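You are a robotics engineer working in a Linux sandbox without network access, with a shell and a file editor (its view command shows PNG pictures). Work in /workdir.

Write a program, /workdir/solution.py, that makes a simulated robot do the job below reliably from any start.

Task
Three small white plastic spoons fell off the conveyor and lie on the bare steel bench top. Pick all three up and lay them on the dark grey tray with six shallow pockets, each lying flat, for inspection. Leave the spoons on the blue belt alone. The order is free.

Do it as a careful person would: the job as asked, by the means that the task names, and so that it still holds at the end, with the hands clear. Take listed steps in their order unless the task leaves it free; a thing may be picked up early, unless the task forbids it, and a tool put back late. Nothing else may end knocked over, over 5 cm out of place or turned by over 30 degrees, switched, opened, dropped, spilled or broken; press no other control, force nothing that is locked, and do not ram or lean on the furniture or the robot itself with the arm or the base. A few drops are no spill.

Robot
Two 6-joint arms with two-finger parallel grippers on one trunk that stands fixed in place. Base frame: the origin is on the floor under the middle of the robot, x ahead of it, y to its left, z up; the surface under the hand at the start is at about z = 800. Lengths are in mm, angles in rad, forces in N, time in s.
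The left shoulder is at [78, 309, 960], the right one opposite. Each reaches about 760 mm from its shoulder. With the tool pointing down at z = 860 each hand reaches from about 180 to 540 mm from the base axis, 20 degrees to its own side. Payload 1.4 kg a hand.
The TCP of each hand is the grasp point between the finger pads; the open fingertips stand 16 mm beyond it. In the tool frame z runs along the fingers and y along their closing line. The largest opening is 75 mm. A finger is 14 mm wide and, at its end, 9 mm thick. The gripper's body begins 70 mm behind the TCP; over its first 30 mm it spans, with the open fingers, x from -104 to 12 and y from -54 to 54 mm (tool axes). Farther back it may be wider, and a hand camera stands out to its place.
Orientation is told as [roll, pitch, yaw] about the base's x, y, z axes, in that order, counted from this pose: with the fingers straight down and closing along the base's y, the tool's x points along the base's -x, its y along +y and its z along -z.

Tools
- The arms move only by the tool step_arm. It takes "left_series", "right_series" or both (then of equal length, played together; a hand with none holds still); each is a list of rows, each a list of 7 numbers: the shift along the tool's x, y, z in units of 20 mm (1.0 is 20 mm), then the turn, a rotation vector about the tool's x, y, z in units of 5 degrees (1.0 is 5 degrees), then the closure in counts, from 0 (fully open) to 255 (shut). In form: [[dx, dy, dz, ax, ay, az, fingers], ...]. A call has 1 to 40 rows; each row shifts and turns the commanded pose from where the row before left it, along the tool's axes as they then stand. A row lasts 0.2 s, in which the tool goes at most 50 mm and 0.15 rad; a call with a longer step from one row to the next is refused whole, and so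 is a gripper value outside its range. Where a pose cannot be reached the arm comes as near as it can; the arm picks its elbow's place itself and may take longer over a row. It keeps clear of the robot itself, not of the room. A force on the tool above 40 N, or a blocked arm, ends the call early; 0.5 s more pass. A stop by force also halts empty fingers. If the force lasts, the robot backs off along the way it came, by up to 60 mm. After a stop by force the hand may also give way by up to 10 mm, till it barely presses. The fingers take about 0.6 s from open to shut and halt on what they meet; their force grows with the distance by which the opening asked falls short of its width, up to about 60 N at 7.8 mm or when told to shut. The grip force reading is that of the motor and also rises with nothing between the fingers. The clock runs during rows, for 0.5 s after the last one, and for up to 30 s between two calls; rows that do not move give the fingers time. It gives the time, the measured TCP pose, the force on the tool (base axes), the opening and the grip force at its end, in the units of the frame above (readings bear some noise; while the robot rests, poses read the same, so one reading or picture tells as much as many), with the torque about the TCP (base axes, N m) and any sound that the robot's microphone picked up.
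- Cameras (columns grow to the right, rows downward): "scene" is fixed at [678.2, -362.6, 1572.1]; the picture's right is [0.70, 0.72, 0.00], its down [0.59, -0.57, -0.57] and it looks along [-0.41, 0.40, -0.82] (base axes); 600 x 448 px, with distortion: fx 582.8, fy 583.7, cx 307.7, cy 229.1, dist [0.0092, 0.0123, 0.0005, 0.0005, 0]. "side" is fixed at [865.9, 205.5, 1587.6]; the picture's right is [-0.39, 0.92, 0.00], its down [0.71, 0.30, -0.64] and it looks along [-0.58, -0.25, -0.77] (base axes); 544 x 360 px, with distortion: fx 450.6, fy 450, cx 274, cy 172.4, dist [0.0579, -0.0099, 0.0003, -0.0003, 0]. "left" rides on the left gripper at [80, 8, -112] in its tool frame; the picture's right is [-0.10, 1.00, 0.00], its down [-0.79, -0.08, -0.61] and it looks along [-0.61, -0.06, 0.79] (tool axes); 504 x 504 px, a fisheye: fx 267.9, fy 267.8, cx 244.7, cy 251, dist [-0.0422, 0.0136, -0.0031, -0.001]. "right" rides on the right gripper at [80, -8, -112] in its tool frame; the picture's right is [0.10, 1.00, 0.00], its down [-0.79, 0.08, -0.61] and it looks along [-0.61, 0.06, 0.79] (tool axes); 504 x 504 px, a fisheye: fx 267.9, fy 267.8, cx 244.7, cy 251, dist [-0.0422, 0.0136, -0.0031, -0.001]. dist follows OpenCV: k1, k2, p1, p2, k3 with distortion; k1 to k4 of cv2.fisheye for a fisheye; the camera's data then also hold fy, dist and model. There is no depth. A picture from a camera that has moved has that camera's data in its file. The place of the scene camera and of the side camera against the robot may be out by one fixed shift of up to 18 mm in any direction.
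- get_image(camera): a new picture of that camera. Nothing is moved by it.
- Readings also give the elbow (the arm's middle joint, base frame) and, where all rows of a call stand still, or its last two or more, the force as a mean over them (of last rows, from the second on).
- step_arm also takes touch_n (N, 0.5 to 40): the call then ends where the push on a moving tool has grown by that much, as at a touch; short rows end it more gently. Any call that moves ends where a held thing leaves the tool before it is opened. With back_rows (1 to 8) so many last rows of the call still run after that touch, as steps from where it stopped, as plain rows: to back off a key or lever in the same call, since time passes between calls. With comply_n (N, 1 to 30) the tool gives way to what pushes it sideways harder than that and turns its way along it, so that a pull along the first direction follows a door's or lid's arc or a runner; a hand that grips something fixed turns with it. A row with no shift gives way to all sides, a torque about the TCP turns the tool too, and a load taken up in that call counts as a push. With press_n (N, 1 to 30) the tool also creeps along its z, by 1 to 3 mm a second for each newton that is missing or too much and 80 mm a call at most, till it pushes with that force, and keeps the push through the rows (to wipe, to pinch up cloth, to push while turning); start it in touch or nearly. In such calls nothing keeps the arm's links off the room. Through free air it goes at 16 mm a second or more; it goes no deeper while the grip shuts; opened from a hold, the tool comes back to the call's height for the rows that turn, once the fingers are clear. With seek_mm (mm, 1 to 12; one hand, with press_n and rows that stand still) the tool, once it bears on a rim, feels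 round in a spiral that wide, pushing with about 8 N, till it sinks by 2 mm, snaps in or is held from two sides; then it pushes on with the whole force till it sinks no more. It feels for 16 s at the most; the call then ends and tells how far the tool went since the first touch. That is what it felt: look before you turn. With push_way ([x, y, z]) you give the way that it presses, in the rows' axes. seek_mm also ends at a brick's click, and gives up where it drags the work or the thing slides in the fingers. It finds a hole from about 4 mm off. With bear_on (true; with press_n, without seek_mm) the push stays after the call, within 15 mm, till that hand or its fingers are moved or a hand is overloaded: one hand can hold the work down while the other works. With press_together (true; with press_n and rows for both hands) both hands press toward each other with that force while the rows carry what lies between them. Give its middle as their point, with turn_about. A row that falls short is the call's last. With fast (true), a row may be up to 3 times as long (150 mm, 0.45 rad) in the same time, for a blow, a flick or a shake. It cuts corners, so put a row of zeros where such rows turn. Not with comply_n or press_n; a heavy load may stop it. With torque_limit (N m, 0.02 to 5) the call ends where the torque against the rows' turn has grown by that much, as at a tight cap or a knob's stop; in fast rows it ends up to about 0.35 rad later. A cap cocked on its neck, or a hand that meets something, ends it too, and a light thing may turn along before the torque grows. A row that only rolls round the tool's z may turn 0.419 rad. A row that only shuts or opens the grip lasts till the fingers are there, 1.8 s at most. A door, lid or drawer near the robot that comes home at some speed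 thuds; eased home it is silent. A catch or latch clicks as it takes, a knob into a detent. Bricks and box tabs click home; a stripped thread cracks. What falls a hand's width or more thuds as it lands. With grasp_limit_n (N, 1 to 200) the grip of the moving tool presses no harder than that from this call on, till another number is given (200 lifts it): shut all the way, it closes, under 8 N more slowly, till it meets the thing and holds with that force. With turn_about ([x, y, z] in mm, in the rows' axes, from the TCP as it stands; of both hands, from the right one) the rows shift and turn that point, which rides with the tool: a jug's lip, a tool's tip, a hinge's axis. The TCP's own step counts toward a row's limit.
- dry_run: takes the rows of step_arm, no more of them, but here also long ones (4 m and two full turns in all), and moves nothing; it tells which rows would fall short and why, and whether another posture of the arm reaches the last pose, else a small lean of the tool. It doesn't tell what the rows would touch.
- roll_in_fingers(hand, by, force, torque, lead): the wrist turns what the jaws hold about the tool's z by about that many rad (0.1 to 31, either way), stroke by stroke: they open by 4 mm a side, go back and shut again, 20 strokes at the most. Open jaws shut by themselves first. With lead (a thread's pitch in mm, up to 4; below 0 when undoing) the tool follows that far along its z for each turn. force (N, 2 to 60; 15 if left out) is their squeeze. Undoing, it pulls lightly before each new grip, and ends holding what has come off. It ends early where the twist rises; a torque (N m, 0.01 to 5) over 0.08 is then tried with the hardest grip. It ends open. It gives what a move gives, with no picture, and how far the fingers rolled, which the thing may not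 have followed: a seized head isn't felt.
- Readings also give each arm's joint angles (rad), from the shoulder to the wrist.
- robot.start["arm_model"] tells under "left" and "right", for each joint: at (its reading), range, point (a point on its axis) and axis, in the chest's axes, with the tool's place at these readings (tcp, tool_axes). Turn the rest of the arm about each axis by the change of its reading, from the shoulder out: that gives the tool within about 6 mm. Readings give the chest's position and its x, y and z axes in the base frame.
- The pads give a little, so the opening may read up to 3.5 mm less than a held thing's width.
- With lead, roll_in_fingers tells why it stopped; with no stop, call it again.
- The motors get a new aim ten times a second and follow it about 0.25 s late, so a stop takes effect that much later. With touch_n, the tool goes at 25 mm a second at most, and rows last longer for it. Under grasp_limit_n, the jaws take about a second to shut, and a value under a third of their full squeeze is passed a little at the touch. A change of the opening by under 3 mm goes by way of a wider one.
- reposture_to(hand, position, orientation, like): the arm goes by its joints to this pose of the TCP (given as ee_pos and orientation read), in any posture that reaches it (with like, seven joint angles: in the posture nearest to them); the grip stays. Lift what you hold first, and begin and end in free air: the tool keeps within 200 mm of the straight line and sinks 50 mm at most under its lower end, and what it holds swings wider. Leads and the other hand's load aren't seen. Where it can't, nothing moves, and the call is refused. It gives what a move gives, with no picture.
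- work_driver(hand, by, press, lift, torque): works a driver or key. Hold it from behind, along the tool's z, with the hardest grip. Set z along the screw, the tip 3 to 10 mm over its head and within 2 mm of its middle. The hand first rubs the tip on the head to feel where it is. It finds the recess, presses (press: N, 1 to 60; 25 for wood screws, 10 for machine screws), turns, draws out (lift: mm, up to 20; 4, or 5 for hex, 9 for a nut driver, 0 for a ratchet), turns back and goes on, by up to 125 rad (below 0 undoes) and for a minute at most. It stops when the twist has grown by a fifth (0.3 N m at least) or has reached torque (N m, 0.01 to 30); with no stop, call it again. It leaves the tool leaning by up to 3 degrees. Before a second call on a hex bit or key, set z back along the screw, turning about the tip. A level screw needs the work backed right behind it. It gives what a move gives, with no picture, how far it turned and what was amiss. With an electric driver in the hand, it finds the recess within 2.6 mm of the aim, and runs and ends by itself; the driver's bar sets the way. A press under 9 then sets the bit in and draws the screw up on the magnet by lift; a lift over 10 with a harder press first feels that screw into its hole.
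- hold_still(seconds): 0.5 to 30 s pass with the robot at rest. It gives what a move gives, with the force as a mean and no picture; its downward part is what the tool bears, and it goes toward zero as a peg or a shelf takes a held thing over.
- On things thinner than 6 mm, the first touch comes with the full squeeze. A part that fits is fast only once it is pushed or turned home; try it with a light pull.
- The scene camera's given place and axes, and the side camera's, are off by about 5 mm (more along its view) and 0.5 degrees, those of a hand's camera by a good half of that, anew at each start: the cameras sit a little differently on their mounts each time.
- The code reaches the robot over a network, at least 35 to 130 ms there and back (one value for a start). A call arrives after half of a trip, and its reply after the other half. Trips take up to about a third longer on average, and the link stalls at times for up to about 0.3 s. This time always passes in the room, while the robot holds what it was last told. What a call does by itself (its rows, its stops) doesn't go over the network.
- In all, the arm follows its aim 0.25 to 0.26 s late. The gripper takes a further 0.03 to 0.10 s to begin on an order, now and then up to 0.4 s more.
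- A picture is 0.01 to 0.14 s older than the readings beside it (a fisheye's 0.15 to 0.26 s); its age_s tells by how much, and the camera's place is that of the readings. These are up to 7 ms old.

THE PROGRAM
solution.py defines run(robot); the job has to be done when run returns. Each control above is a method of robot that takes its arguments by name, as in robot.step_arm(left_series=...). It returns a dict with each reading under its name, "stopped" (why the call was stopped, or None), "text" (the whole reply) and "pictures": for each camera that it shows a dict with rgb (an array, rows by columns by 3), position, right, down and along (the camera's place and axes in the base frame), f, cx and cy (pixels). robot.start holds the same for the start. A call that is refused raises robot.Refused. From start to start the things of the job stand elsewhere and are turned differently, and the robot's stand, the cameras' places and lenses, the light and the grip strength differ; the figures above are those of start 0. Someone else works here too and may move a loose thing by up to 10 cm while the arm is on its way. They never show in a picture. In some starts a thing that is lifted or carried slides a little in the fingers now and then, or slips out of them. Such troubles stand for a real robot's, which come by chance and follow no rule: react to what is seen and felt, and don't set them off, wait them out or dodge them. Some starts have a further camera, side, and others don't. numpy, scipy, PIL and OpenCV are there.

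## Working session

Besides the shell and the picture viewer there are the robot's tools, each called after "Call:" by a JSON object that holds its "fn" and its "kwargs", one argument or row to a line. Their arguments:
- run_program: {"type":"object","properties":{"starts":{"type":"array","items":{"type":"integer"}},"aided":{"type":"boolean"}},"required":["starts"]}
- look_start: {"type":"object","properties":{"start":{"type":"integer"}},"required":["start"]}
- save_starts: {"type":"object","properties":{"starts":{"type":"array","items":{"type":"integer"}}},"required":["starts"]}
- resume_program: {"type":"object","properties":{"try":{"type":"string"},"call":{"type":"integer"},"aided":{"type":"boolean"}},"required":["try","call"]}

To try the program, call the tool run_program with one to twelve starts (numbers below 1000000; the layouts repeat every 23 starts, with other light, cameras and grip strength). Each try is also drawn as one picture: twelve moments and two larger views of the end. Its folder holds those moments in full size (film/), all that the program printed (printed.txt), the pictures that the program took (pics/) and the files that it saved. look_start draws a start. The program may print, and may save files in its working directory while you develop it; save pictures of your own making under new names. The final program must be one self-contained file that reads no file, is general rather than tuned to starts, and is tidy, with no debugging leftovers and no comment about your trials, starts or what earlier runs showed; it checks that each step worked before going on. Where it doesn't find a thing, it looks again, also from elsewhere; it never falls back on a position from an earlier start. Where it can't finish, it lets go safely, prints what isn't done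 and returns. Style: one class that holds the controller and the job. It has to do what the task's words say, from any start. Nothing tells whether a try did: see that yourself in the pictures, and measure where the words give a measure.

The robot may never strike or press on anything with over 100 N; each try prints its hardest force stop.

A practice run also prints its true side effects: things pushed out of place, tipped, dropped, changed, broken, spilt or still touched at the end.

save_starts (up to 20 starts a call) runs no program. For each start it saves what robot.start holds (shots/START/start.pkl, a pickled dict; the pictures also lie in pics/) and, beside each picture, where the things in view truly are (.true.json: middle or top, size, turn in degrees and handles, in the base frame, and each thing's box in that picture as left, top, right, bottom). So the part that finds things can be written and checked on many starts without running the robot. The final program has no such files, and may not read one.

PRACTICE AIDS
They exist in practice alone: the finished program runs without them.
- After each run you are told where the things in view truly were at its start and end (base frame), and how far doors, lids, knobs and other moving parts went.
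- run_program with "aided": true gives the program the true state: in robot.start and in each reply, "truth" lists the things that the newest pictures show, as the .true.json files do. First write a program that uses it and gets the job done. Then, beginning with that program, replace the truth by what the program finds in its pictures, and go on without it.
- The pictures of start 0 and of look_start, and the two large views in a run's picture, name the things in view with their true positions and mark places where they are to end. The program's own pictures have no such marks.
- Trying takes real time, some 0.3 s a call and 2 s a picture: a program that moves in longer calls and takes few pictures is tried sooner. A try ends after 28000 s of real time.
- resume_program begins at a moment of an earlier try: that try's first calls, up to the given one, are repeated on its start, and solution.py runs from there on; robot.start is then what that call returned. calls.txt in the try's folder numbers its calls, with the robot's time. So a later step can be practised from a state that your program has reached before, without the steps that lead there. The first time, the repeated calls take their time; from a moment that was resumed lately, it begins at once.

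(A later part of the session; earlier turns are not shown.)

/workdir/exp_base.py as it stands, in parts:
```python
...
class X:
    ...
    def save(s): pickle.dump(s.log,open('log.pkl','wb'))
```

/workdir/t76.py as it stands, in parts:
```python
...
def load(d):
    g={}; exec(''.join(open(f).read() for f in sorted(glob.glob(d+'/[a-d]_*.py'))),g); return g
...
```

```bash
cd /workdir && cat ends.py && ls runs/053_start348 && python ends.py '053_*'
```

```text
"""end state of aided runs, from the last truth seen with the tray in it"""
import sys,pickle,glob,math
for pat in sys.argv[1:]:
  for r in sorted(glob.glob('runs/'+pat)):
    L=pickle.load(open(r+'/log.pkl','rb')); tr=open(r+'/trace.txt').read()
    last=[o for t,o in L if 'clock' in o][-1]
    print(r[5:], 't%.0f'%last['clock'], 'picks',tr.count('] plan '),'slides',tr.count('] slide '),'stops',tr.count('STOP'),'bumps',tr.count('BUMP'),'fail',tr.count('FAILED'),'surveys',tr.count('] survey'),'|',tr.strip().split('\n')[-1][:60])
calls.txt
film
film.png
pics
printed.txt
solution.pyTraceback (most recent call last):
  File "/workdir/ends.py", line 5, in <module>
    L=pickle.load(open(r+'/log.pkl','rb')); tr=open(r+'/trace.txt').read()
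                  ~~~~^^^^^^^^^^^^^^^^^^^
FileNotFoundError: [Errno 2] No such file or directory: 'runs/053_start348/log.pkl'
```

View /workdir/runs/053_start356/film.png

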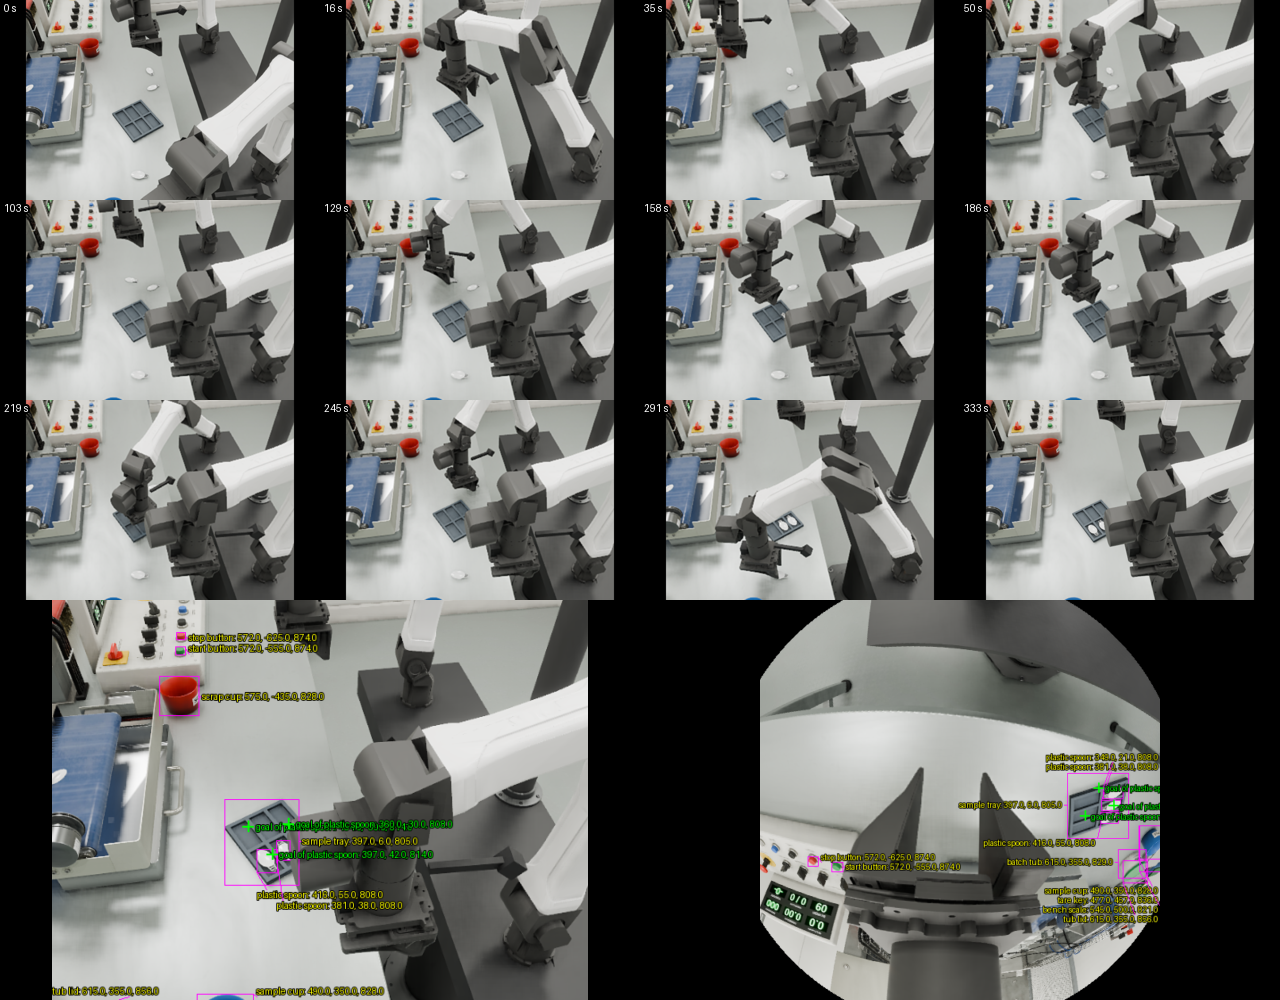

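```bash
cd /workdir && cat > chk.py <<'E'
import math, numpy as np, sys
def check(D):
    P=np.array([(36.2*i,38.85*j) for i in (-1,1) for j in (-1,0,1)])
    for n,(tray,sp) in D.items():
        a=math.radians(tray[2]); R=np.array([[math.cos(a),math.sin(a)],[-math.sin(a),math.cos(a)]])
        out=[]
        for x,y,z,t in sp:
            p=R@(np.array([x,y])-tray[:2]); k=np.linalg.norm(P-p,axis=1).argmin()
            out.append((int(k),tuple((p-P[k]).round().astype(int).tolist()),z,(t-tray[2]+90)%180-90))
        print(n,out)
if __name__=='__main__':
  check({348:((331,-84,-173),[(367,-79,808,-169),(371,-119,808,-174),(363,-40,808,9)]),
349:((275,-75,179),[(312,-39,808,180),(309,-115,808,-179),(310,-75,808,179)]),
350:((431,44,177),[(397,84,808,176),(394,47,808,178),(393,8,808,-4)]),
351:((305,14,89),[(266,-22,808,89),(306,51,808,-91),(266,52,808,-90)]),
352:((416,-67,-13),[(389,-22,808,-13),(372,-96,808,167),(445,-114,808,167)]),
353:((269,64,77),[(224,37,808,-102),(277,98,808,78),(262,30,808,-99)]),
354:((377,-71,88),[(377,-35,808,88),(340,-31,808,91),(417,-34,808,88)]),
355:((363,57,172),[(404,89,808,172),(327,62,808,-8),(322,24,808,-7)]),
356:((397,6,116),[(416,55,808,-62),(381,38,808,116),(349,21,808,118)]),
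357:((373,40,-2),[(412,80,808,-5),(336,5,808,-4),(335,40,808,176)]),
358:((342,67,157),[(391,88,808,157),(360,19,808,-27),(293,46,808,157)]),
359:((381,-8,-33),[(372,44,808,147),(391,-60,808,147),(411,-28,808,-34)])})
E
python chk.py; for s in 348 349 350 351 352 353 354 355 356 357 358 359; do ls runs/053_start$s/pics | tail -2 | tr '\n' ' '; echo; done
```

```text
348 [(1, (0, -1), 808, 4), (2, (1, 1), 808, -1), (0, (-1, -1), 808, 2)]
349 [(0, (0, 2), 808, 1), (2, (2, 1), 808, 2), (1, (1, -1), 808, 0)]
350 [(3, (0, 1), 808, -1), (4, (1, -1), 808, 1), (5, (0, -1), 808, -1)]
351 [(2, (0, 0), 808, 0), (4, (1, 0), 808, 0), (5, (1, 1), 808, 1)]
352 [(2, (0, -1), 808, 0), (0, (0, 1), 808, 0), (3, (3, 0), 808, 0)]
353 [(2, (0, -1), 808, 1), (4, (-1, 0), 808, 1), (1, (1, -1), 808, 4)]
354 [(4, (0, 1), 808, 0), (5, (2, 0), 808, 3), (3, (2, 0), 808, 0)]
355 [(0, (0, 1), 808, 0), (4, (0, 0), 808, 0), (5, (0, 0), 808, 1)]
356 [(3, (0, 0), 808, 2), (4, (0, 0), 808, 0), (5, (-2, -2), 808, 2)]
357 [(5, (1, 2), 808, -3), (0, (0, 3), 808, -2), (1, (-2, -1), 808, -2)]
358 [(0, (-1, 0), 808, 0), (2, (1, -2), 808, -4), (5, (1, 0), 808, 0)]
359 [(2, (0, 0), 808, 0), (3, (1, 1), 808, 0), (4, (0, 0), 808, -1)]
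217_right.json 217_right.png 
186_right.json 186_right.png 
184_left.json 184_left.png 
215_right.json 215_right.png 
166_right.json 166_right.png 
195_right.json 195_right.png 
186_right.json 186_right.png 
167_left.json 167_left.png 
241_left.json 241_left.png 
212_left.json 212_left.png 
199_right.json 199_right.png 
197_right.json 197_right.png 
```

```bash
cd /workdir && cat > mont.py <<'E'
import sys,glob
from PIL import Image, ImageDraw
rs=sorted(glob.glob('runs/'+sys.argv[1]+'_*'))
W=300;H=220
M=Image.new('RGB',(W*4,H*((len(rs)+3)//4)))
for i,r in enumerate(rs):
    f=[p for p in sorted(glob.glob(r+'/pics/*.png')) if 'left' in p or 'right' in p][-1]
    im=Image.open(f).convert('RGB').crop((130,30,370,206)).resize((W,H),Image.LANCZOS)
    ImageDraw.Draw(im).text((4,4),r[-3:],fill=(255,0,0))
    M.paste(im,(W*(i%4),H*(i//4)))
M.save('v/m.png')
E
python mont.py 053
```

```text
(no output)
```

View /workdir/v/m.png

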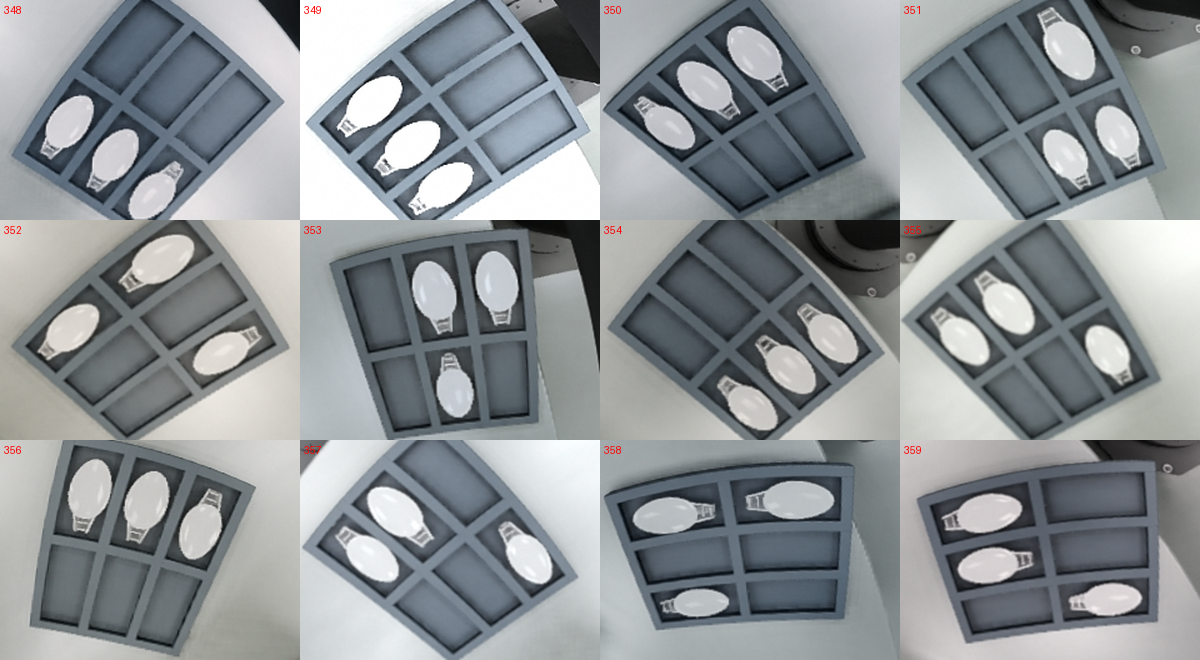

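```bash
cd /workdir && cat t77.py && python - <<'E'
import pickle
d=pickle.load(open('mc.pkl','rb'))
print(type(d),len(d)); print(d[0] if isinstance(d,list) else list(d)[:3])
E
cat src/z_dev.py | head -80; cat mkresume.py
```

```text
import sys
sys.argv=sys.argv[:1]
src=open('t40.py').read().split("if __name__")[0]; exec(src)
from multiprocessing import Pool
def one(n):
    wall,cy,tray,sp=world(n); rng=np.random.default_rng(n)
    j=SpoonJob(SimpleNamespace(start=load(n))); j.tray=tray; j.conveyor=CONVEYOR_BLOCKS+(wall-9,cy-8,0,0)
    pockets={(h,l):j.best_pocket(h,l)[0] for h in HANDS for l in LEANS}
    j.loose=[SimpleNamespace(pose=p,score=.6,tries=0,flipped=False) for p in sp]
    first=j.plan(j.loose).spoon; out=[]
    for s in j.loose:
        p0=s.pose
        for k in range(40):
            a=(k+rng.random())*2*math.pi/40; r=rng.uniform(50,100)
            s.pose=pose(position=(r*math.cos(a),r*math.sin(a),0))@p0@flat_pose(0,0,0,rng.uniform(-.2,.2))
            o=apply(s.pose,SPOON_OUTLINE)
            if j.off_tray(s.pose)<15 or o[:,0].min()<wall-339 or (o[:,0].max()>wall and abs(s.pose[1,3]-cy)<200): continue
            kind='grip'
            if s.pose[0,3]>420 and not j.grips(s,pockets):
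                g=j.slide_grip(s,pose(position=(-35,0,0))@s.pose,False)
                kind='slide%d'%round(math.degrees(g.lean)) if g else 'none'
            out.append((n,s is first,kind,s.pose[0,3]-wall,s.pose[1,3]-cy,math.degrees(heading(s.pose)),s.pose[0,3],s.pose[1,3]))
        s.pose=p0
    return out
with Pool(4) as p: R=sum(p.map(one,range(23),1),[])
pickle.dump(R,open('mc.pkl','wb'))
from collections import Counter
for f in (True,False): print(f,Counter(r[2] for r in R if r[1]==f))
print([(r[0],int(r[3]),int(r[4]),int(r[5]),int(r[6])) for r in R if r[2]=='none'])
<class 'list'> 2286
(0, True, 'grip', np.float64(-43.160284917841636), np.float64(327.54991038766445), -31.520111905287582, np.float64(605.8397150821584), np.float64(156.54991038766443))


# ======== development tail: logging only
import pickle, time, functools
np.set_printoptions(precision=2, suppress=True, linewidth=200)
_LOG = []
_JOB = []
class _Proxy:
    def __init__(s, r): s._r = r; s.start = r.start; s.Refused = r.Refused; s.n = 0; _LOG.append(('start', r.start))
    def __getattr__(s, name):
        f = getattr(s._r, name)
        def g(**k):
            o = f(**k); s.n += 1
            _LOG.append((name, {a: b for a, b in o.items() if a != 'text'}))
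            if o.get('stopped'): print('   STOP', s.n, o['stopped'][:150])
            if 'sound' in o.get('text', '') or 'thud' in o.get('text', ''): print('   SOUND', s.n, [l for l in o['text'].split('\n') if 'sound' in l or 'thud' in l])
            return o
        return g
def _p(m): return '(%.1f %.1f %.1f %.0f)' % (*m[:3, 3], math.degrees(heading(m)))
def _wrap(name, show):
    if not hasattr(SpoonJob, name): return
    f = getattr(SpoonJob, name)
    def g(self, *a, **k):
        n = self.robot.n; t = time.process_time()
        o = f(self, *a, **k)
        try: txt = show(self, o, *a, **k)
        except Exception as e: txt = 'ERR %r' % e
        if txt: print('[%d-%d t%.0f cpu%.1f] %s %s' % (n, self.robot.n, self.reading['clock'], time.process_time() - t, name, txt))
        return o
    setattr(SpoonJob, name, g)
def _loose(j): return ' '.join('%s%.2f/%d%s' % (_p(s.pose), s.score, s.tries, 'F' * s.flipped) for s in j.loose)
def _laid(j): return ' '.join('%s%s%s%s' % (s.pockets, _p(inverse(j.tray) @ s.pose) if not s.seated else '', 'F' * s.flipped, '' if s.seated else 'ASKEW%.2f' % s.score) for s in j.laid)
def _err(j, h, tool): e = difference(tool, j.tool(h)); return '%s %s deg' % (e[:3].round(1), np.degrees(e[3:]).round(1))
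_wrap('measure_tray', lambda j, o, v, *a, **k: '%s %s' % (v.hand, 'q%.2f n%d d%.0f %s tilt %s' % (v.tray.quality, v.tray.edges, np.linalg.norm(v.tray.frame[:3, 3]), _p(j.tray), np.degrees((v.pose @ v.tray.frame)[:2, 2]).round(1)) if o else 'none'))
_wrap('survey', lambda j, o, *a: '%s %s ' % (j.conveyor[0, :2], j.cups[:, :3].round().tolist()) + _loose(j) + ''.join('\n     %s %s %s mount %s' % (h, np.degrees(j.arms[h].errors[:6]).round(1), j.arms[h].errors[6:].round(1), j.arms[h].mount[:3, 3].round(1)) for h in HANDS))
_wrap('note_spoons', lambda j, o, *a, **k: _loose(j))
_wrap('inspect_tray', lambda j, o, *a: '%s laid %s | %s' % (o, _laid(j), _loose(j)))
_wrap('plan', lambda j, o, *a: o and '%s %s turned %.0f lean %.0f cost %.2f%s' % (o.hand, _p(o.spoon.pose), math.degrees(heading(o.offset)), math.degrees(o.lean), o.cost, ' RELAY' * bool(o.relay) + ' STUB' * bool(o.by_stub)) or 'none')
_wrap('go', lambda j, o, h, t, *a, **k: '' if o else 'FAILED %s %s %s' % (h, _p(t), _err(j, h, t)))
_wrap('settle', lambda j, o, h, t, *a, **k: _err(j, h, t) + ' F %s' % j.reading[h + '_ft_force'])
_wrap('touch_down', lambda j, o, h, t, *a, **k: 'h %.1f ' % o + _err(j, h, t) + ' F %s' % j.reading[h + '_ft_force'])
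_wrap('set_fingers', lambda j, o, h, w: '%s %s -> %s f %s at %s' % (h, w, j.reading[h + '_grip_width'], j.reading[h + '_grasp_force'], _p(j.tool(h))))
_wrap('pick', lambda j, o, *a: 'none' if o is None else str(o if isinstance(o, bool) else o[:3, 3].round(1)))
_wrap('slide_grip', lambda j, o, *a: o and '%s heading %.0f lean %.0f clear %.0f' % (o.hand, math.degrees(heading(o.spoon.pose @ o.offset)), math.degrees(o.lean), hand_clearance(j.conveyor, tool_for(o, 0))) or 'none')
_wrap('route', lambda j, o, *a: len(o) > 1 and 'ROUTE ' + ' '.join(map(_p, (j.tool(a[0]), *o))))
_wrap('slide', lambda j, o, s, g, **k: '%s %s -> %s' % (o, _p(s.pose), _p(g)))
_wrap('bumped', lambda j, o, h: o and 'BUMP %s %s' % (j.reading[h + '_ft_force'], j.reading[h + '_ft_torque']))
_wrap('drive', lambda j, o, h, *a, **k: 'press_n' in k and 'PRESS %s at %s F %s' % (o, _p(j.tool(h)), j.reading[h + '_ft_force']))
_wrap('play', lambda j, o, h, rows, **k: 'press_n' in k and rows[0] == STILL and 'PRESS still %s at %s lean %.0f F %s' % (o, _p(j.tool(h)), math.degrees(math.acos(-j.tool(h)[2, 2])), j.reading[h + '_ft_force']))
_wrap('put_down', lambda j, o, h, p, *a: _p(p))
_wrap('seat', lambda j, o, *a: 'drag %.1f nudges %d' % (j.drag, j.nudges))
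_wrap('lay', lambda j, o, *a: str(o))
_match = match_spoon
def match_spoon(view, guess, *a, **k):
    o = _match(view, guess, *a, **k)
    if len(a) > 2: print('     match %.2f %s moved %s' % (o.score, _p(o.pose), _p(inverse(guess) @ o.pose)))
    return o
_look = SpoonJob.look
def _look2(self, hand, *a, **k):
    v = _look(self, hand, *a, **k); _LOG.append(('view', dict(n=self.robot.n, hand=hand, pose=v.pose, tool=self.tool(hand), tray=self.tray, mount=self.arms[hand].mount))); return v
SpoonJob.look = _look2
_drive = SpoonJob.drive
def _drive2(self, hand, change, *a, **k):
    arm = self.arms[hand]; q = self.joints(hand); d = arm.direction.copy(); t0 = self.tool(hand)
    o = _drive(self, hand, change, *a, **k)
    _LOG.append(('drive', dict(n=self.robot.n, hand=hand, q=q, change=change, before=d, after=arm.direction.copy(), got=self.joints(hand) - q, done=o, k=k, a=a, t0=t0, t1=self.tool(hand), holding=self.holding(hand)))); return o
SpoonJob.drive = _drive2
_run = run
def run(robot):
    import io, contextlib, traceback
    out = io.StringIO()
    try:
        with contextlib.redirect_stdout(out): _run(_Proxy(robot))
    finally:
        pickle.dump(_LOG, open('log.pkl', 'wb')); open('trace.txt', 'w').write(out.getvalue()); print(out.getvalue().strip().split('\n')[-1])
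import pickle,sys
S=pickle.load(open(f'runs/{sys.argv[1]}/log.pkl','rb'))[0][1]
extra={k:S[k] for k in ('arm_model','chest axes','chest position')}
src=''.join(open(f).read() for f in ['src/a_head.py','src/b_tray.py','src/c_spoon.py','src/d_job.py','src/z_dev.py']+sys.argv[2:])
src+=f'''

_EXTRA = {extra!r}
_run2 = run
class _R:
    def __init__(s, r):
        s._r = r; s.Refused = r.Refused; s.start = dict(r.hold_still(seconds=0.5)); s.start.update(_EXTRA)
    def __getattr__(s, n): return getattr(s._r, n)
def run(robot): _run2(_R(robot))
'''
open('solution.py','w').write(src)
```

```bash
cd /workdir && python - <<'E'
import pickle, numpy as np
R=pickle.load(open('mc.pkl','rb'))
N=[r for r in R if r[2]=='none']
print(len(N), 'first', sum(r[1] for r in N), 'of', sum(r[1] for r in R))
for r in sorted(N,key=lambda r:r[3]): print(r[0],int(r[1]),'past bar %.0f'%(r[3]+45.5),'dy %.0f'%r[4],'head %.0f'%r[5],'x %.0f'%r[6], end=' | ')
E
grep -h DROPPED runs/052_*/trace.txt | cut -c1-230
```

```text
53 first 39 of 814
6 1 past bar -20 dy -6 head -98 x 534 | 14 1 past bar -13 dy 42 head 100 x 591 | 6 1 past bar -13 dy -37 head -91 x 541 | 15 1 past bar -11 dy -65 head -50 x 543 | 7 0 past bar -10 dy -47 head -116 x 544 | 7 0 past bar -9 dy 5 head -109 x 544 | 18 1 past bar -9 dy -28 head -35 x 545 | 20 0 past bar -8 dy 27 head -9 x 546 | 20 0 past bar -7 dy -62 head -19 x 547 | 14 1 past bar -5 dy 33 head 95 x 598 | 20 0 past bar -3 dy -54 head -25 x 550 | 6 1 past bar -3 dy 31 head -101 x 550 | 2 1 past bar -3 dy 14 head -82 x 501 | 18 1 past bar -2 dy 49 head -36 x 551 | 6 1 past bar -1 dy 6 head -83 x 553 | 14 1 past bar -0 dy 8 head 99 x 603 | 21 1 past bar 0 dy -51 head 11 x 554 | 2 1 past bar 1 dy -4 head -64 x 505 | 8 1 past bar 2 dy -21 head 91 x 505 | 15 1 past bar 2 dy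 -49 head -36 x 556 | 20 0 past bar 2 dy 0 head -26 x 556 | 6 1 past bar 2 dy 11 head -85 x 556 | 7 0 past bar 3 dy -79 head -99 x 557 | 21 1 past bar 4 dy -39 head 9 x 558 | 14 1 past bar 6 dy -33 head 105 x 609 | 20 0 past bar 6 dy -19 head -26 x 560 | 2 1 past bar 7 dy 44 head -69 x 511 | 7 0 past bar 7 dy -70 head -102 x 561 | 2 1 past bar 8 dy -71 head -81 x 512 | 7 0 past bar 10 dy -49 head -115 x 563 | 7 0 past bar 10 dy -21 head -107 x 564 | 18 1 past bar 10 dy 65 head -14 x 564 | 6 1 past bar 11 dy 47 head -99 x 565 | 8 1 past bar 12 dy -16 head 97 x 515 | 8 1 past bar 14 dy 78 head 96 x 517 | 2 1 past bar 14 dy -63 head -81 x 517 | 14 1 past bar 14 dy 20 head 96 x 618 | 6 1 past bar 14 dy 23 head -99 x 568 | 8 1 past bar 15 dy 46 head 85 x 519 | 20 0 past bar 16 dy -49 head -20 x 570 | 8 1 past bar 17 dy 68 head 82 x 520 | 8 1 past bar 18 dy 39 head 100 x 521 | 8 1 past bar 19 dy 53 head 103 x 522 | 2 1 past bar 19 dy 25 head -80 x 522 | 20 0 past bar 19 dy -37 head -18 x 573 | 2 1 past bar 23 dy -95 head -74 x 526 | 20 0 past bar 25 dy -22 head -15 x 579 | 2 1 past bar 27 dy -40 head -70 x 530 | 6 1 past bar 29 dy 66 head -86 x 583 | 8 1 past bar 30 dy 25 head 99 x 534 | 8 1 past bar 31 dy 0 head 101 x 534 | 8 1 past bar 31 dy -11 head 82 x 534 | 12 1 past bar 34 dy 202 head 48 x 588 | DROPPED    left -1 False (array([-3.3,  0.2,  4.8]), 42) (array([-3.8,  0.7, -2.7]), 42) [-3.4, -0.6, 6.1] (array([-27.5,  -3.8,  -5.2]), 44)
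DROPPED (42, 0, 2, 0) (529.9 226.7 805.5 16) moved [-65.  42.] 27 
DROPPED    left 1 True (array([-12. ,   1.3,   5.9]), 40) (array([-5.8,  0.7,  3.5]), 42) [-0.7, 0.5, 4.6] (array([-29.1,   0.9,  -3.9]), 44)
DROPPED (42, 7, 2, 0) (463.7 269.6 805.5 27) moved [ 4. -7.] 41 
DROPPED    left 1 True (array([-4.9,  0.7,  5. ]), 40) (array([3.1, 0. , 2.2]), 43) [-3.1, 1.2, 6.9] (array([-18.2,  -0. ,  -1.3]), 46)
DROPPED (42, 0, 5, 0) (467.6 262.5 805.5 41) moved [-27.  -5.] 41 
DROPPED    left 1 True (array([-4.5,  0.5,  5.8]), 35) (array([ 3.5, -0.5,  3.5]), 37) [-3.0, 1.2, 3.9] (array([-19.5,  -1.1,   0.4]), 39)
DROPPED (33, 0, 2, 0) (439.7 257.6 805.5 41) moved [-49.  -3.] 33 
DROPPED    right 1 True (array([-11. ,   1.1,   4. ]), 40) (array([-9.4,  1.1, -2.3]), 40) [-6.3, 0.6, 10.2] (array([-29.5,   3.3,  -4.8]), 44)
DROPPED (42, 7, 5, 0) (427.1 -294.4 805.5 -114) moved [ 5. -4.] -110 
DROPPED    right 1 True (array([-3.2,  1.2,  5.1]), 40) (array([-0.7,  1.4, -0.3]), 41) [-5.7, 0.5, 9.0] (array([-21. ,   4.7,  -2. ]), 44)
DROPPED (42, 0, 2, 5) (432.8 -298.7 805.5 -110) moved [12. -3.] -108 
DROPPED    right 1 True (array([-10.2,   1.1,   4.4]), 35) (array([-6. ,  1.1, -2. ]), 36) [0.3, 0.8, 4.4] (array([-28.5,   2.7,  -5.2]), 38)
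DROPPED (33, 7, 2, 0) (445.0 -302.3 805.5 -109) moved [5. 1.] -104 
DROPPED    right 1 True (array([1. , 1.2, 5.1]), 41) (array([6.5, 1.8, 3.2]), 42) [-1.1, 1.1, 4.9] (array([-21. ,   1.4,  -3.4]), 43)
DROPPED (42, -4, 2, 0) (450.2 -300.1 805.5 -103) moved [ 6. -1.] -99 
DROPPED    left -1 True (array([-1.8, -0.2,  5.2]), 43) (array([-1.5, -0. ,  4.7]), 43) [-1.0, -0.9, 4.5] (array([-34.2,  -1.4,   2.9]), 43)
DROPPED (42, 0, 2, 0) (566.1 124.4 805.5 -158) moved [-53.  12.] -157 
DROPPED    left -1 True (array([-9.6,  0.1,  5.2]), 42) (array([-6. , -1.1,  1.9]), 43) [-1.8, 0.9, 5.5] (array([-36.2,  -6.3,  -3.1]), 44)
DROPPED (42, 7, 2, 0) (511.6 134.9 805.5 -158) moved [ 7. -0.] -151 
DROPPED    left -1 True (array([-3.2, -1. ,  5.7]), 43) (array([ 3.9, -3.2,  4.4]), 45) [-1.7, 0.3, 4.8] (array([-25.3,  -6.2,   1.3]), 46)
DROPPED (42, 0, 5, 0) (518.3 134.8 805.5 -150) moved [-35.   0.] -145 
DROPPED    left -1 True (array([-1.4,  0.2,  4.6]), 34) (array([ 2.1, -1. ,  4.3]), 35) [-1.8, -0.6, 4.1] (array([-31.2,  -3.6,   0.9]), 36)
DROPPED (33, 0, 2, 0) (482.4 133.2 805.5 -146) moved [-20.  -1.] -136 
DROPPED    right 1 True (array([-9.8,  1.2,  4.8]), 41) (array([-4.5,  1.8,  3.6]), 42) [-2.2, 0.0, 5.8] (array([-30.9,   5.6,   0.1]), 44)
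DROPPED (42, 7, 5, 0) (478.5 -202.1 805.5 -22) moved [-47.  -8.] -20 
DROPPED    left -1 True (array([-1.7, -1.1,  5.7]), 42) (array([-1.4, -1.2,  5.3]), 43) [-0.8, -0.8, 6.4] (array([-33.9,  -5. ,  -1.2]), 43)
DROPPED (42, 0, 2, 5) (461.1 131.2 805.5 -136) moved [3. 1.] -129 
DROPPED    left -1 True (array([-10.2,   0.7,   4.5]), 34) (array([-7.2, -0.4, -0.5]), 35) [-0.6, 0.3, 3.7] (array([-37.6,  -7.9,  -3.7]), 36)
DROPPED (33, 7, 2, 0) (463.9 132.7 805.5 -130) moved [6. 1.] -115 
DROPPED    left -1 True (array([1.4, 0.2, 4.7]), 42) (array([ 5. , -1.4,  4.1]), 43) [-1.4, 0.0, 5.5] (array([-25.6,  -6.7,  -2.9]), 44)
DROPPED (42, -4, 2, 0) (470.4 134.0 805.5 -114) moved [ 6. -3.] -110 
DROPPED    left -1 True (array([-1.1, -1.5,  7.9]), 43) (array([-1.1, -1.3,  7.6]), 43) [2.8, -4.7, 4.8] (array([-36.8,   1.1,   2. ]), 44)
DROPPED (42, 0, 2, 0) (495.5 -87.1 805.5 -93) moved [0. 8.] -94 
DROPPED    left -1 True (array([-9.8, -2.3,  5.3]), 43) (array([-9.7, -1.8,  4.2]), 43) [0.2, -1.5, 5.4] (array([-42.7,  -4.5,   2.5]), 44)
DROPPED (42, 7, 2, 0) (496.0 -79.4 805.5 -94) moved [6. 1.] -94 
DROPPED    left -1 True (array([-1.7, -1.4,  7.6]), 43) (array([-1.5, -1.3,  7. ]), 43) [2.3, -5.1, 6.6] (array([-34.2,  -2.3,   1.2]), 45)
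DROPPED (42, 0, 5, 0) (502.2 -78.5 805.5 -93) moved [3. 2.] -96 
DROPPED    left -1 True (array([-0.5, -0.5,  7.2]), 34) (array([-0.8, -0.6,  7.1]), 34) [-1.4, 1.6, 5.7] (array([-38. ,  -3.3,   1.3]), 34)
DROPPED (33, 0, 2, 0) (505.9 -77.3 805.5 -96) moved [ 3. -0.] -97 
DROPPED    left -1 True (array([-10.4,   1.3,   3.9]), 42) (array([-10.7,   1.3,   3.4]), 42) [-1.2, -0.9, 4.6] (array([-41.2,  -4.5,   2. ]), 44)
DROPPED (42, 7, 5, 0) (510.0 -80.1 805.5 -97) moved [8. 2.] -97 
DROPPED    left -1 True (array([-1.3, -1. ,  6. ]), 43) (array([-1.3, -1. ,  5.7]), 43) [3.1, -3.4, 4.7] (array([-36.6,  -2.1,   3.9]), 43)
DROPPED (42, 0, 2, 5) (518.6 -78.3 805.5 -97) moved [11.  0.] -92 
DROPPED    right 1 True (array([-8.9,  0.5,  5.5]), 34) (array([-7.8,  1.2, -1.4]), 34) [-0.7, 0.1, 4.0] (array([-39.3,   9.9,  -4.6]), 35)
DROPPED (33, 7, 2, 0) (531.1 -80.9 805.5 -93) moved [6. 2.] -90 
DROPPED    left -1 True (array([ 2.6, -0.1,  5.9]), 43) (array([ 2.4, -0.1,  5.6]), 43) [-2.1, 2.9, 3.6] (array([-34.6,  -0.7,   5.2]), 43)
DROPPED (42, -4, 2, 0) (538.6 -79.0 805.5 -90) moved [-65.  14.] -94 
```

```bash
cd /workdir && python - <<'E'
from PIL import Image
im=Image.open('runs/053_start348/pics/217_right.png').convert('RGB').crop((130,80,310,230)).resize((1080,900),Image.LANCZOS); im.save('v/a.png')
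E
sed -n 1,400p runs/053_start348/calls.txt | cut -c1-150 | grep -n -i -E "stop|left the|slip" | head; cat src/c_spoon.py
```

```text
# ---------------------------------------------------------------- spoons
# A spoon's pose has its origin over the middle of the bowl, level with its top, and its x axis away from the stub.
# A flipped spoon lies on its rim and shows the keel that runs along its underside.

def spoon_pattern(flipped):
    """Points of a spoon that look brighter (weight > 0) or darker than what is round them.

    The weights have a column for each of eight stretches of the rim, and a last one for the ribbed stub or the keel.
    """
    angle = np.linspace(0.45 - math.pi, math.pi - 0.45, 56)
    rim = np.c_[BOWL[0] * np.cos(angle), BOWL[1] * np.sin(angle) * (0.99 - 0.04 * np.cos(angle)), 0 * angle]
    outward = rim / (BOWL[0] ** 2, BOWL[1] ** 2, 1)
    outward /= np.linalg.norm(outward, axis=1, keepdims=True)
    if flipped:
        rim += 0.5 * outward - (0, 0, 5)
        lines = [((x0, side * (y0 + off)), (x1, side * (y1 + off)), weight)
                 for x0, y0, x1, y1 in ((-29.5, 3.5, -18, 4.4), (-15, 4.4, -5, 3.8), (-3, 3.7, 7, 3.1))
                 for off, weight in ((-0.9, 1.1), (0.9, -1.1)) for side in (-1, 1)]
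        lines += [((x, -2.4), (x, 2.4), weight) for x, weight in ((-31.7, -1), (-29.9, 1))]
    else:
        lines = [((-21, 5.8 * side), (-29, 4.3 * side), 1) for side in (-1, 1)]
        lines += [((x, -2.8), (x, 2.8), weight)
                  for x, weight in ((-20.0, 1), (-22.1, -2.5), (-24.3, 1.5), (-26.6, -2.5), (-29.3, 1.5))]
    stretches, last = np.repeat(np.eye(9)[:8], 7, axis=0), np.tile(np.eye(9)[8], (5, 1))
    parts = [(rim - 0.8 * outward, stretches), (rim + 1.3 * outward, -stretches)]
    parts += [(np.linspace((*start, 0), (*end, 0), 5), weight * last) for start, end, weight in lines]
    points, weights = (np.vstack(column) for column in zip(*parts))
    return points, weights / abs(weights).sum()


def fine_detail(grey, step, faint=0.015):
    """Thin bright and dark marks of a flat view, scaled to -1 .. 1 once their contrast is more than faint."""
    level = np.log(grey + 15)
    band = cv2.GaussianBlur(level, (0, 0), 0.3 / step) - cv2.GaussianBlur(level, (0, 0), 1.3 / step)
    return band / (abs(band) + faint)


def match_spoon(view, guess, flipped, reach=2.0, swing=0.25):
    """The spoon that fits best near a guessed pose and in its plane."""
    step, half = 0.4, reach + 42
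    detail = fine_detail(top_view(view, [(-half, half)] * 2, guess, step)[0], step, 0.004 if flipped else 0.015)
    points, weights = spoon_pattern(flipped)
    eye = (inverse(guess) @ view.pose)[:3, 3]
    parallax = points[:, 2:] * eye[:2] / eye[2]
    best = np.zeros(3)
    for span, count in (((reach, reach, swing), 2 * round(reach) + 1), ((0.8, 0.8, 0.06), 7), ((0.2, 0.2, 0.02), 5)):
        xs, ys, yaws = (middle + np.linspace(-size, size, count) for middle, size in zip(best, span))
        shifts = np.stack(np.meshgrid(xs, ys), -1).reshape(-1, 1, 2)
        places = np.array([apply(flat_pose(half, half, 0, yaw), points)[:, :2] - parallax + shifts for yaw in yaws])
        parts = sample(detail, places / step) @ weights
        rim = parts[..., :-1]      # where the steel glares, it is brighter than the bowl
        scores = np.maximum(rim, -0.7 * rim).sum(-1) + parts[..., -1]
        if flipped:                # both sides have a rim, so the keel has to show
            scores = np.minimum(scores, 2.8 * parts[..., -1])
        k, i = np.unravel_index(scores.argmax(), scores.shape)
        best = np.r_[shifts[i, 0], yaws[k]]
    return SimpleNamespace(score=float(scores.max()), pose=guess @ flat_pose(*best[:2], 0, best[2]), flipped=flipped)


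def is_white(view, place):
    """Whether a bowl has no colour but the cast that the steel has in this picture."""
    steel = np.median(view.rgb[(view.clear > 0) & (view.grey > np.median(view.grey))], axis=0)
    bowl = cv2.getRectSubPix(np.ascontiguousarray(view.rgb), (5, 5), pixels(view, place[:3, 3]).tolist())
    share = (bowl.mean((0, 1)) + 1) / (steel + 1)
    return share.max() < 1.25 * share.min()


def top_stencil(flipped, radius, step, yaw):
    """The part of a spoon's pattern that is level with its top, drawn at this yaw."""
    points, weights = spoon_pattern(flipped)
    points, weights = points[points[:, 2] == 0], weights[points[:, 2] == 0].sum(1)
    middle = round(radius / step)
    cells = np.round(apply(flat_pose(0, 0, 0, yaw), points) / step).astype(int) + middle
    stencil = np.zeros((2 * middle + 1,) * 2)
    np.add.at(stencil, (cells[:, 1], cells[:, 0]), weights / abs(weights).sum())
    return stencil


def find_spoons(view, area, z, spacing=40, expected=()):
    """Pale things with a spoon's pattern whose top lies at height z, best first."""
    step, radius = 0.9, 33
    area = [(low - radius, high + radius) for low, high in area]
    grey, clear, xs, ys = top_view(view, area, flat_pose(0, 0, z, 0), step)
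    detail = fine_detail(grey, step) * clear
    steel = np.percentile(view.grey[view.clear > 0], 70)
    pale = np.clip(5 * grey / steel - 2.3, 0, 1) * clear
    flaws = cv2.blur(1 - pale + 0.5 * abs(detail), (round(15 / step),) * 2)
    yaws = np.arange(-math.pi, math.pi, math.pi / 27)
    found = [match_spoon(view, raised(spoon.pose, z - spoon.pose[2, 3]), spoon.flipped, 5) for spoon in expected]
    for flipped in (False, True):
        scores = np.array([correlate(detail, top_stencil(flipped, radius, step, yaw)) for yaw in yaws])
        reverse = flat_pose(-23 if flipped else 0, 0, 0, math.pi)    # a rim or a keel looks alike from both ends
        for place in peaks(scores - (0.6 if flipped else 0.4) * flaws, yaws, xs, ys, z, spacing, 0.1, 7):
            found += [match_spoon(view, end, flipped, 3 if flipped else 2) for end in (place, place @ reverse)]
    for spoon in found:
        flaw = sample(flaws, (spoon.pose[None, :2, 3] - (xs[0], ys[0])) / step)[0]
        shades = sample(view.grey, pixels(view, apply(spoon.pose, [(x, 0, 0) for x in range(-30, 10)]))) + 1
        spoon.score -= 0.5 * max(flaw - 0.2, 0) + max(0.7 - shades[:7].max() / np.median(shades[15:]), 0)
    spoons = []
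    for spoon in sorted(found, key=lambda spoon: -spoon.score):
        apart = all((np.linalg.norm(apply(spoon.pose - better.pose, SPOON_PARTS), axis=1) > 12).all()
                    for better in spoons)
        if apart and spoon.score > SPOON_SCORE and is_white(view, spoon.pose):
            spoons.append(spoon)
    return spoons
```

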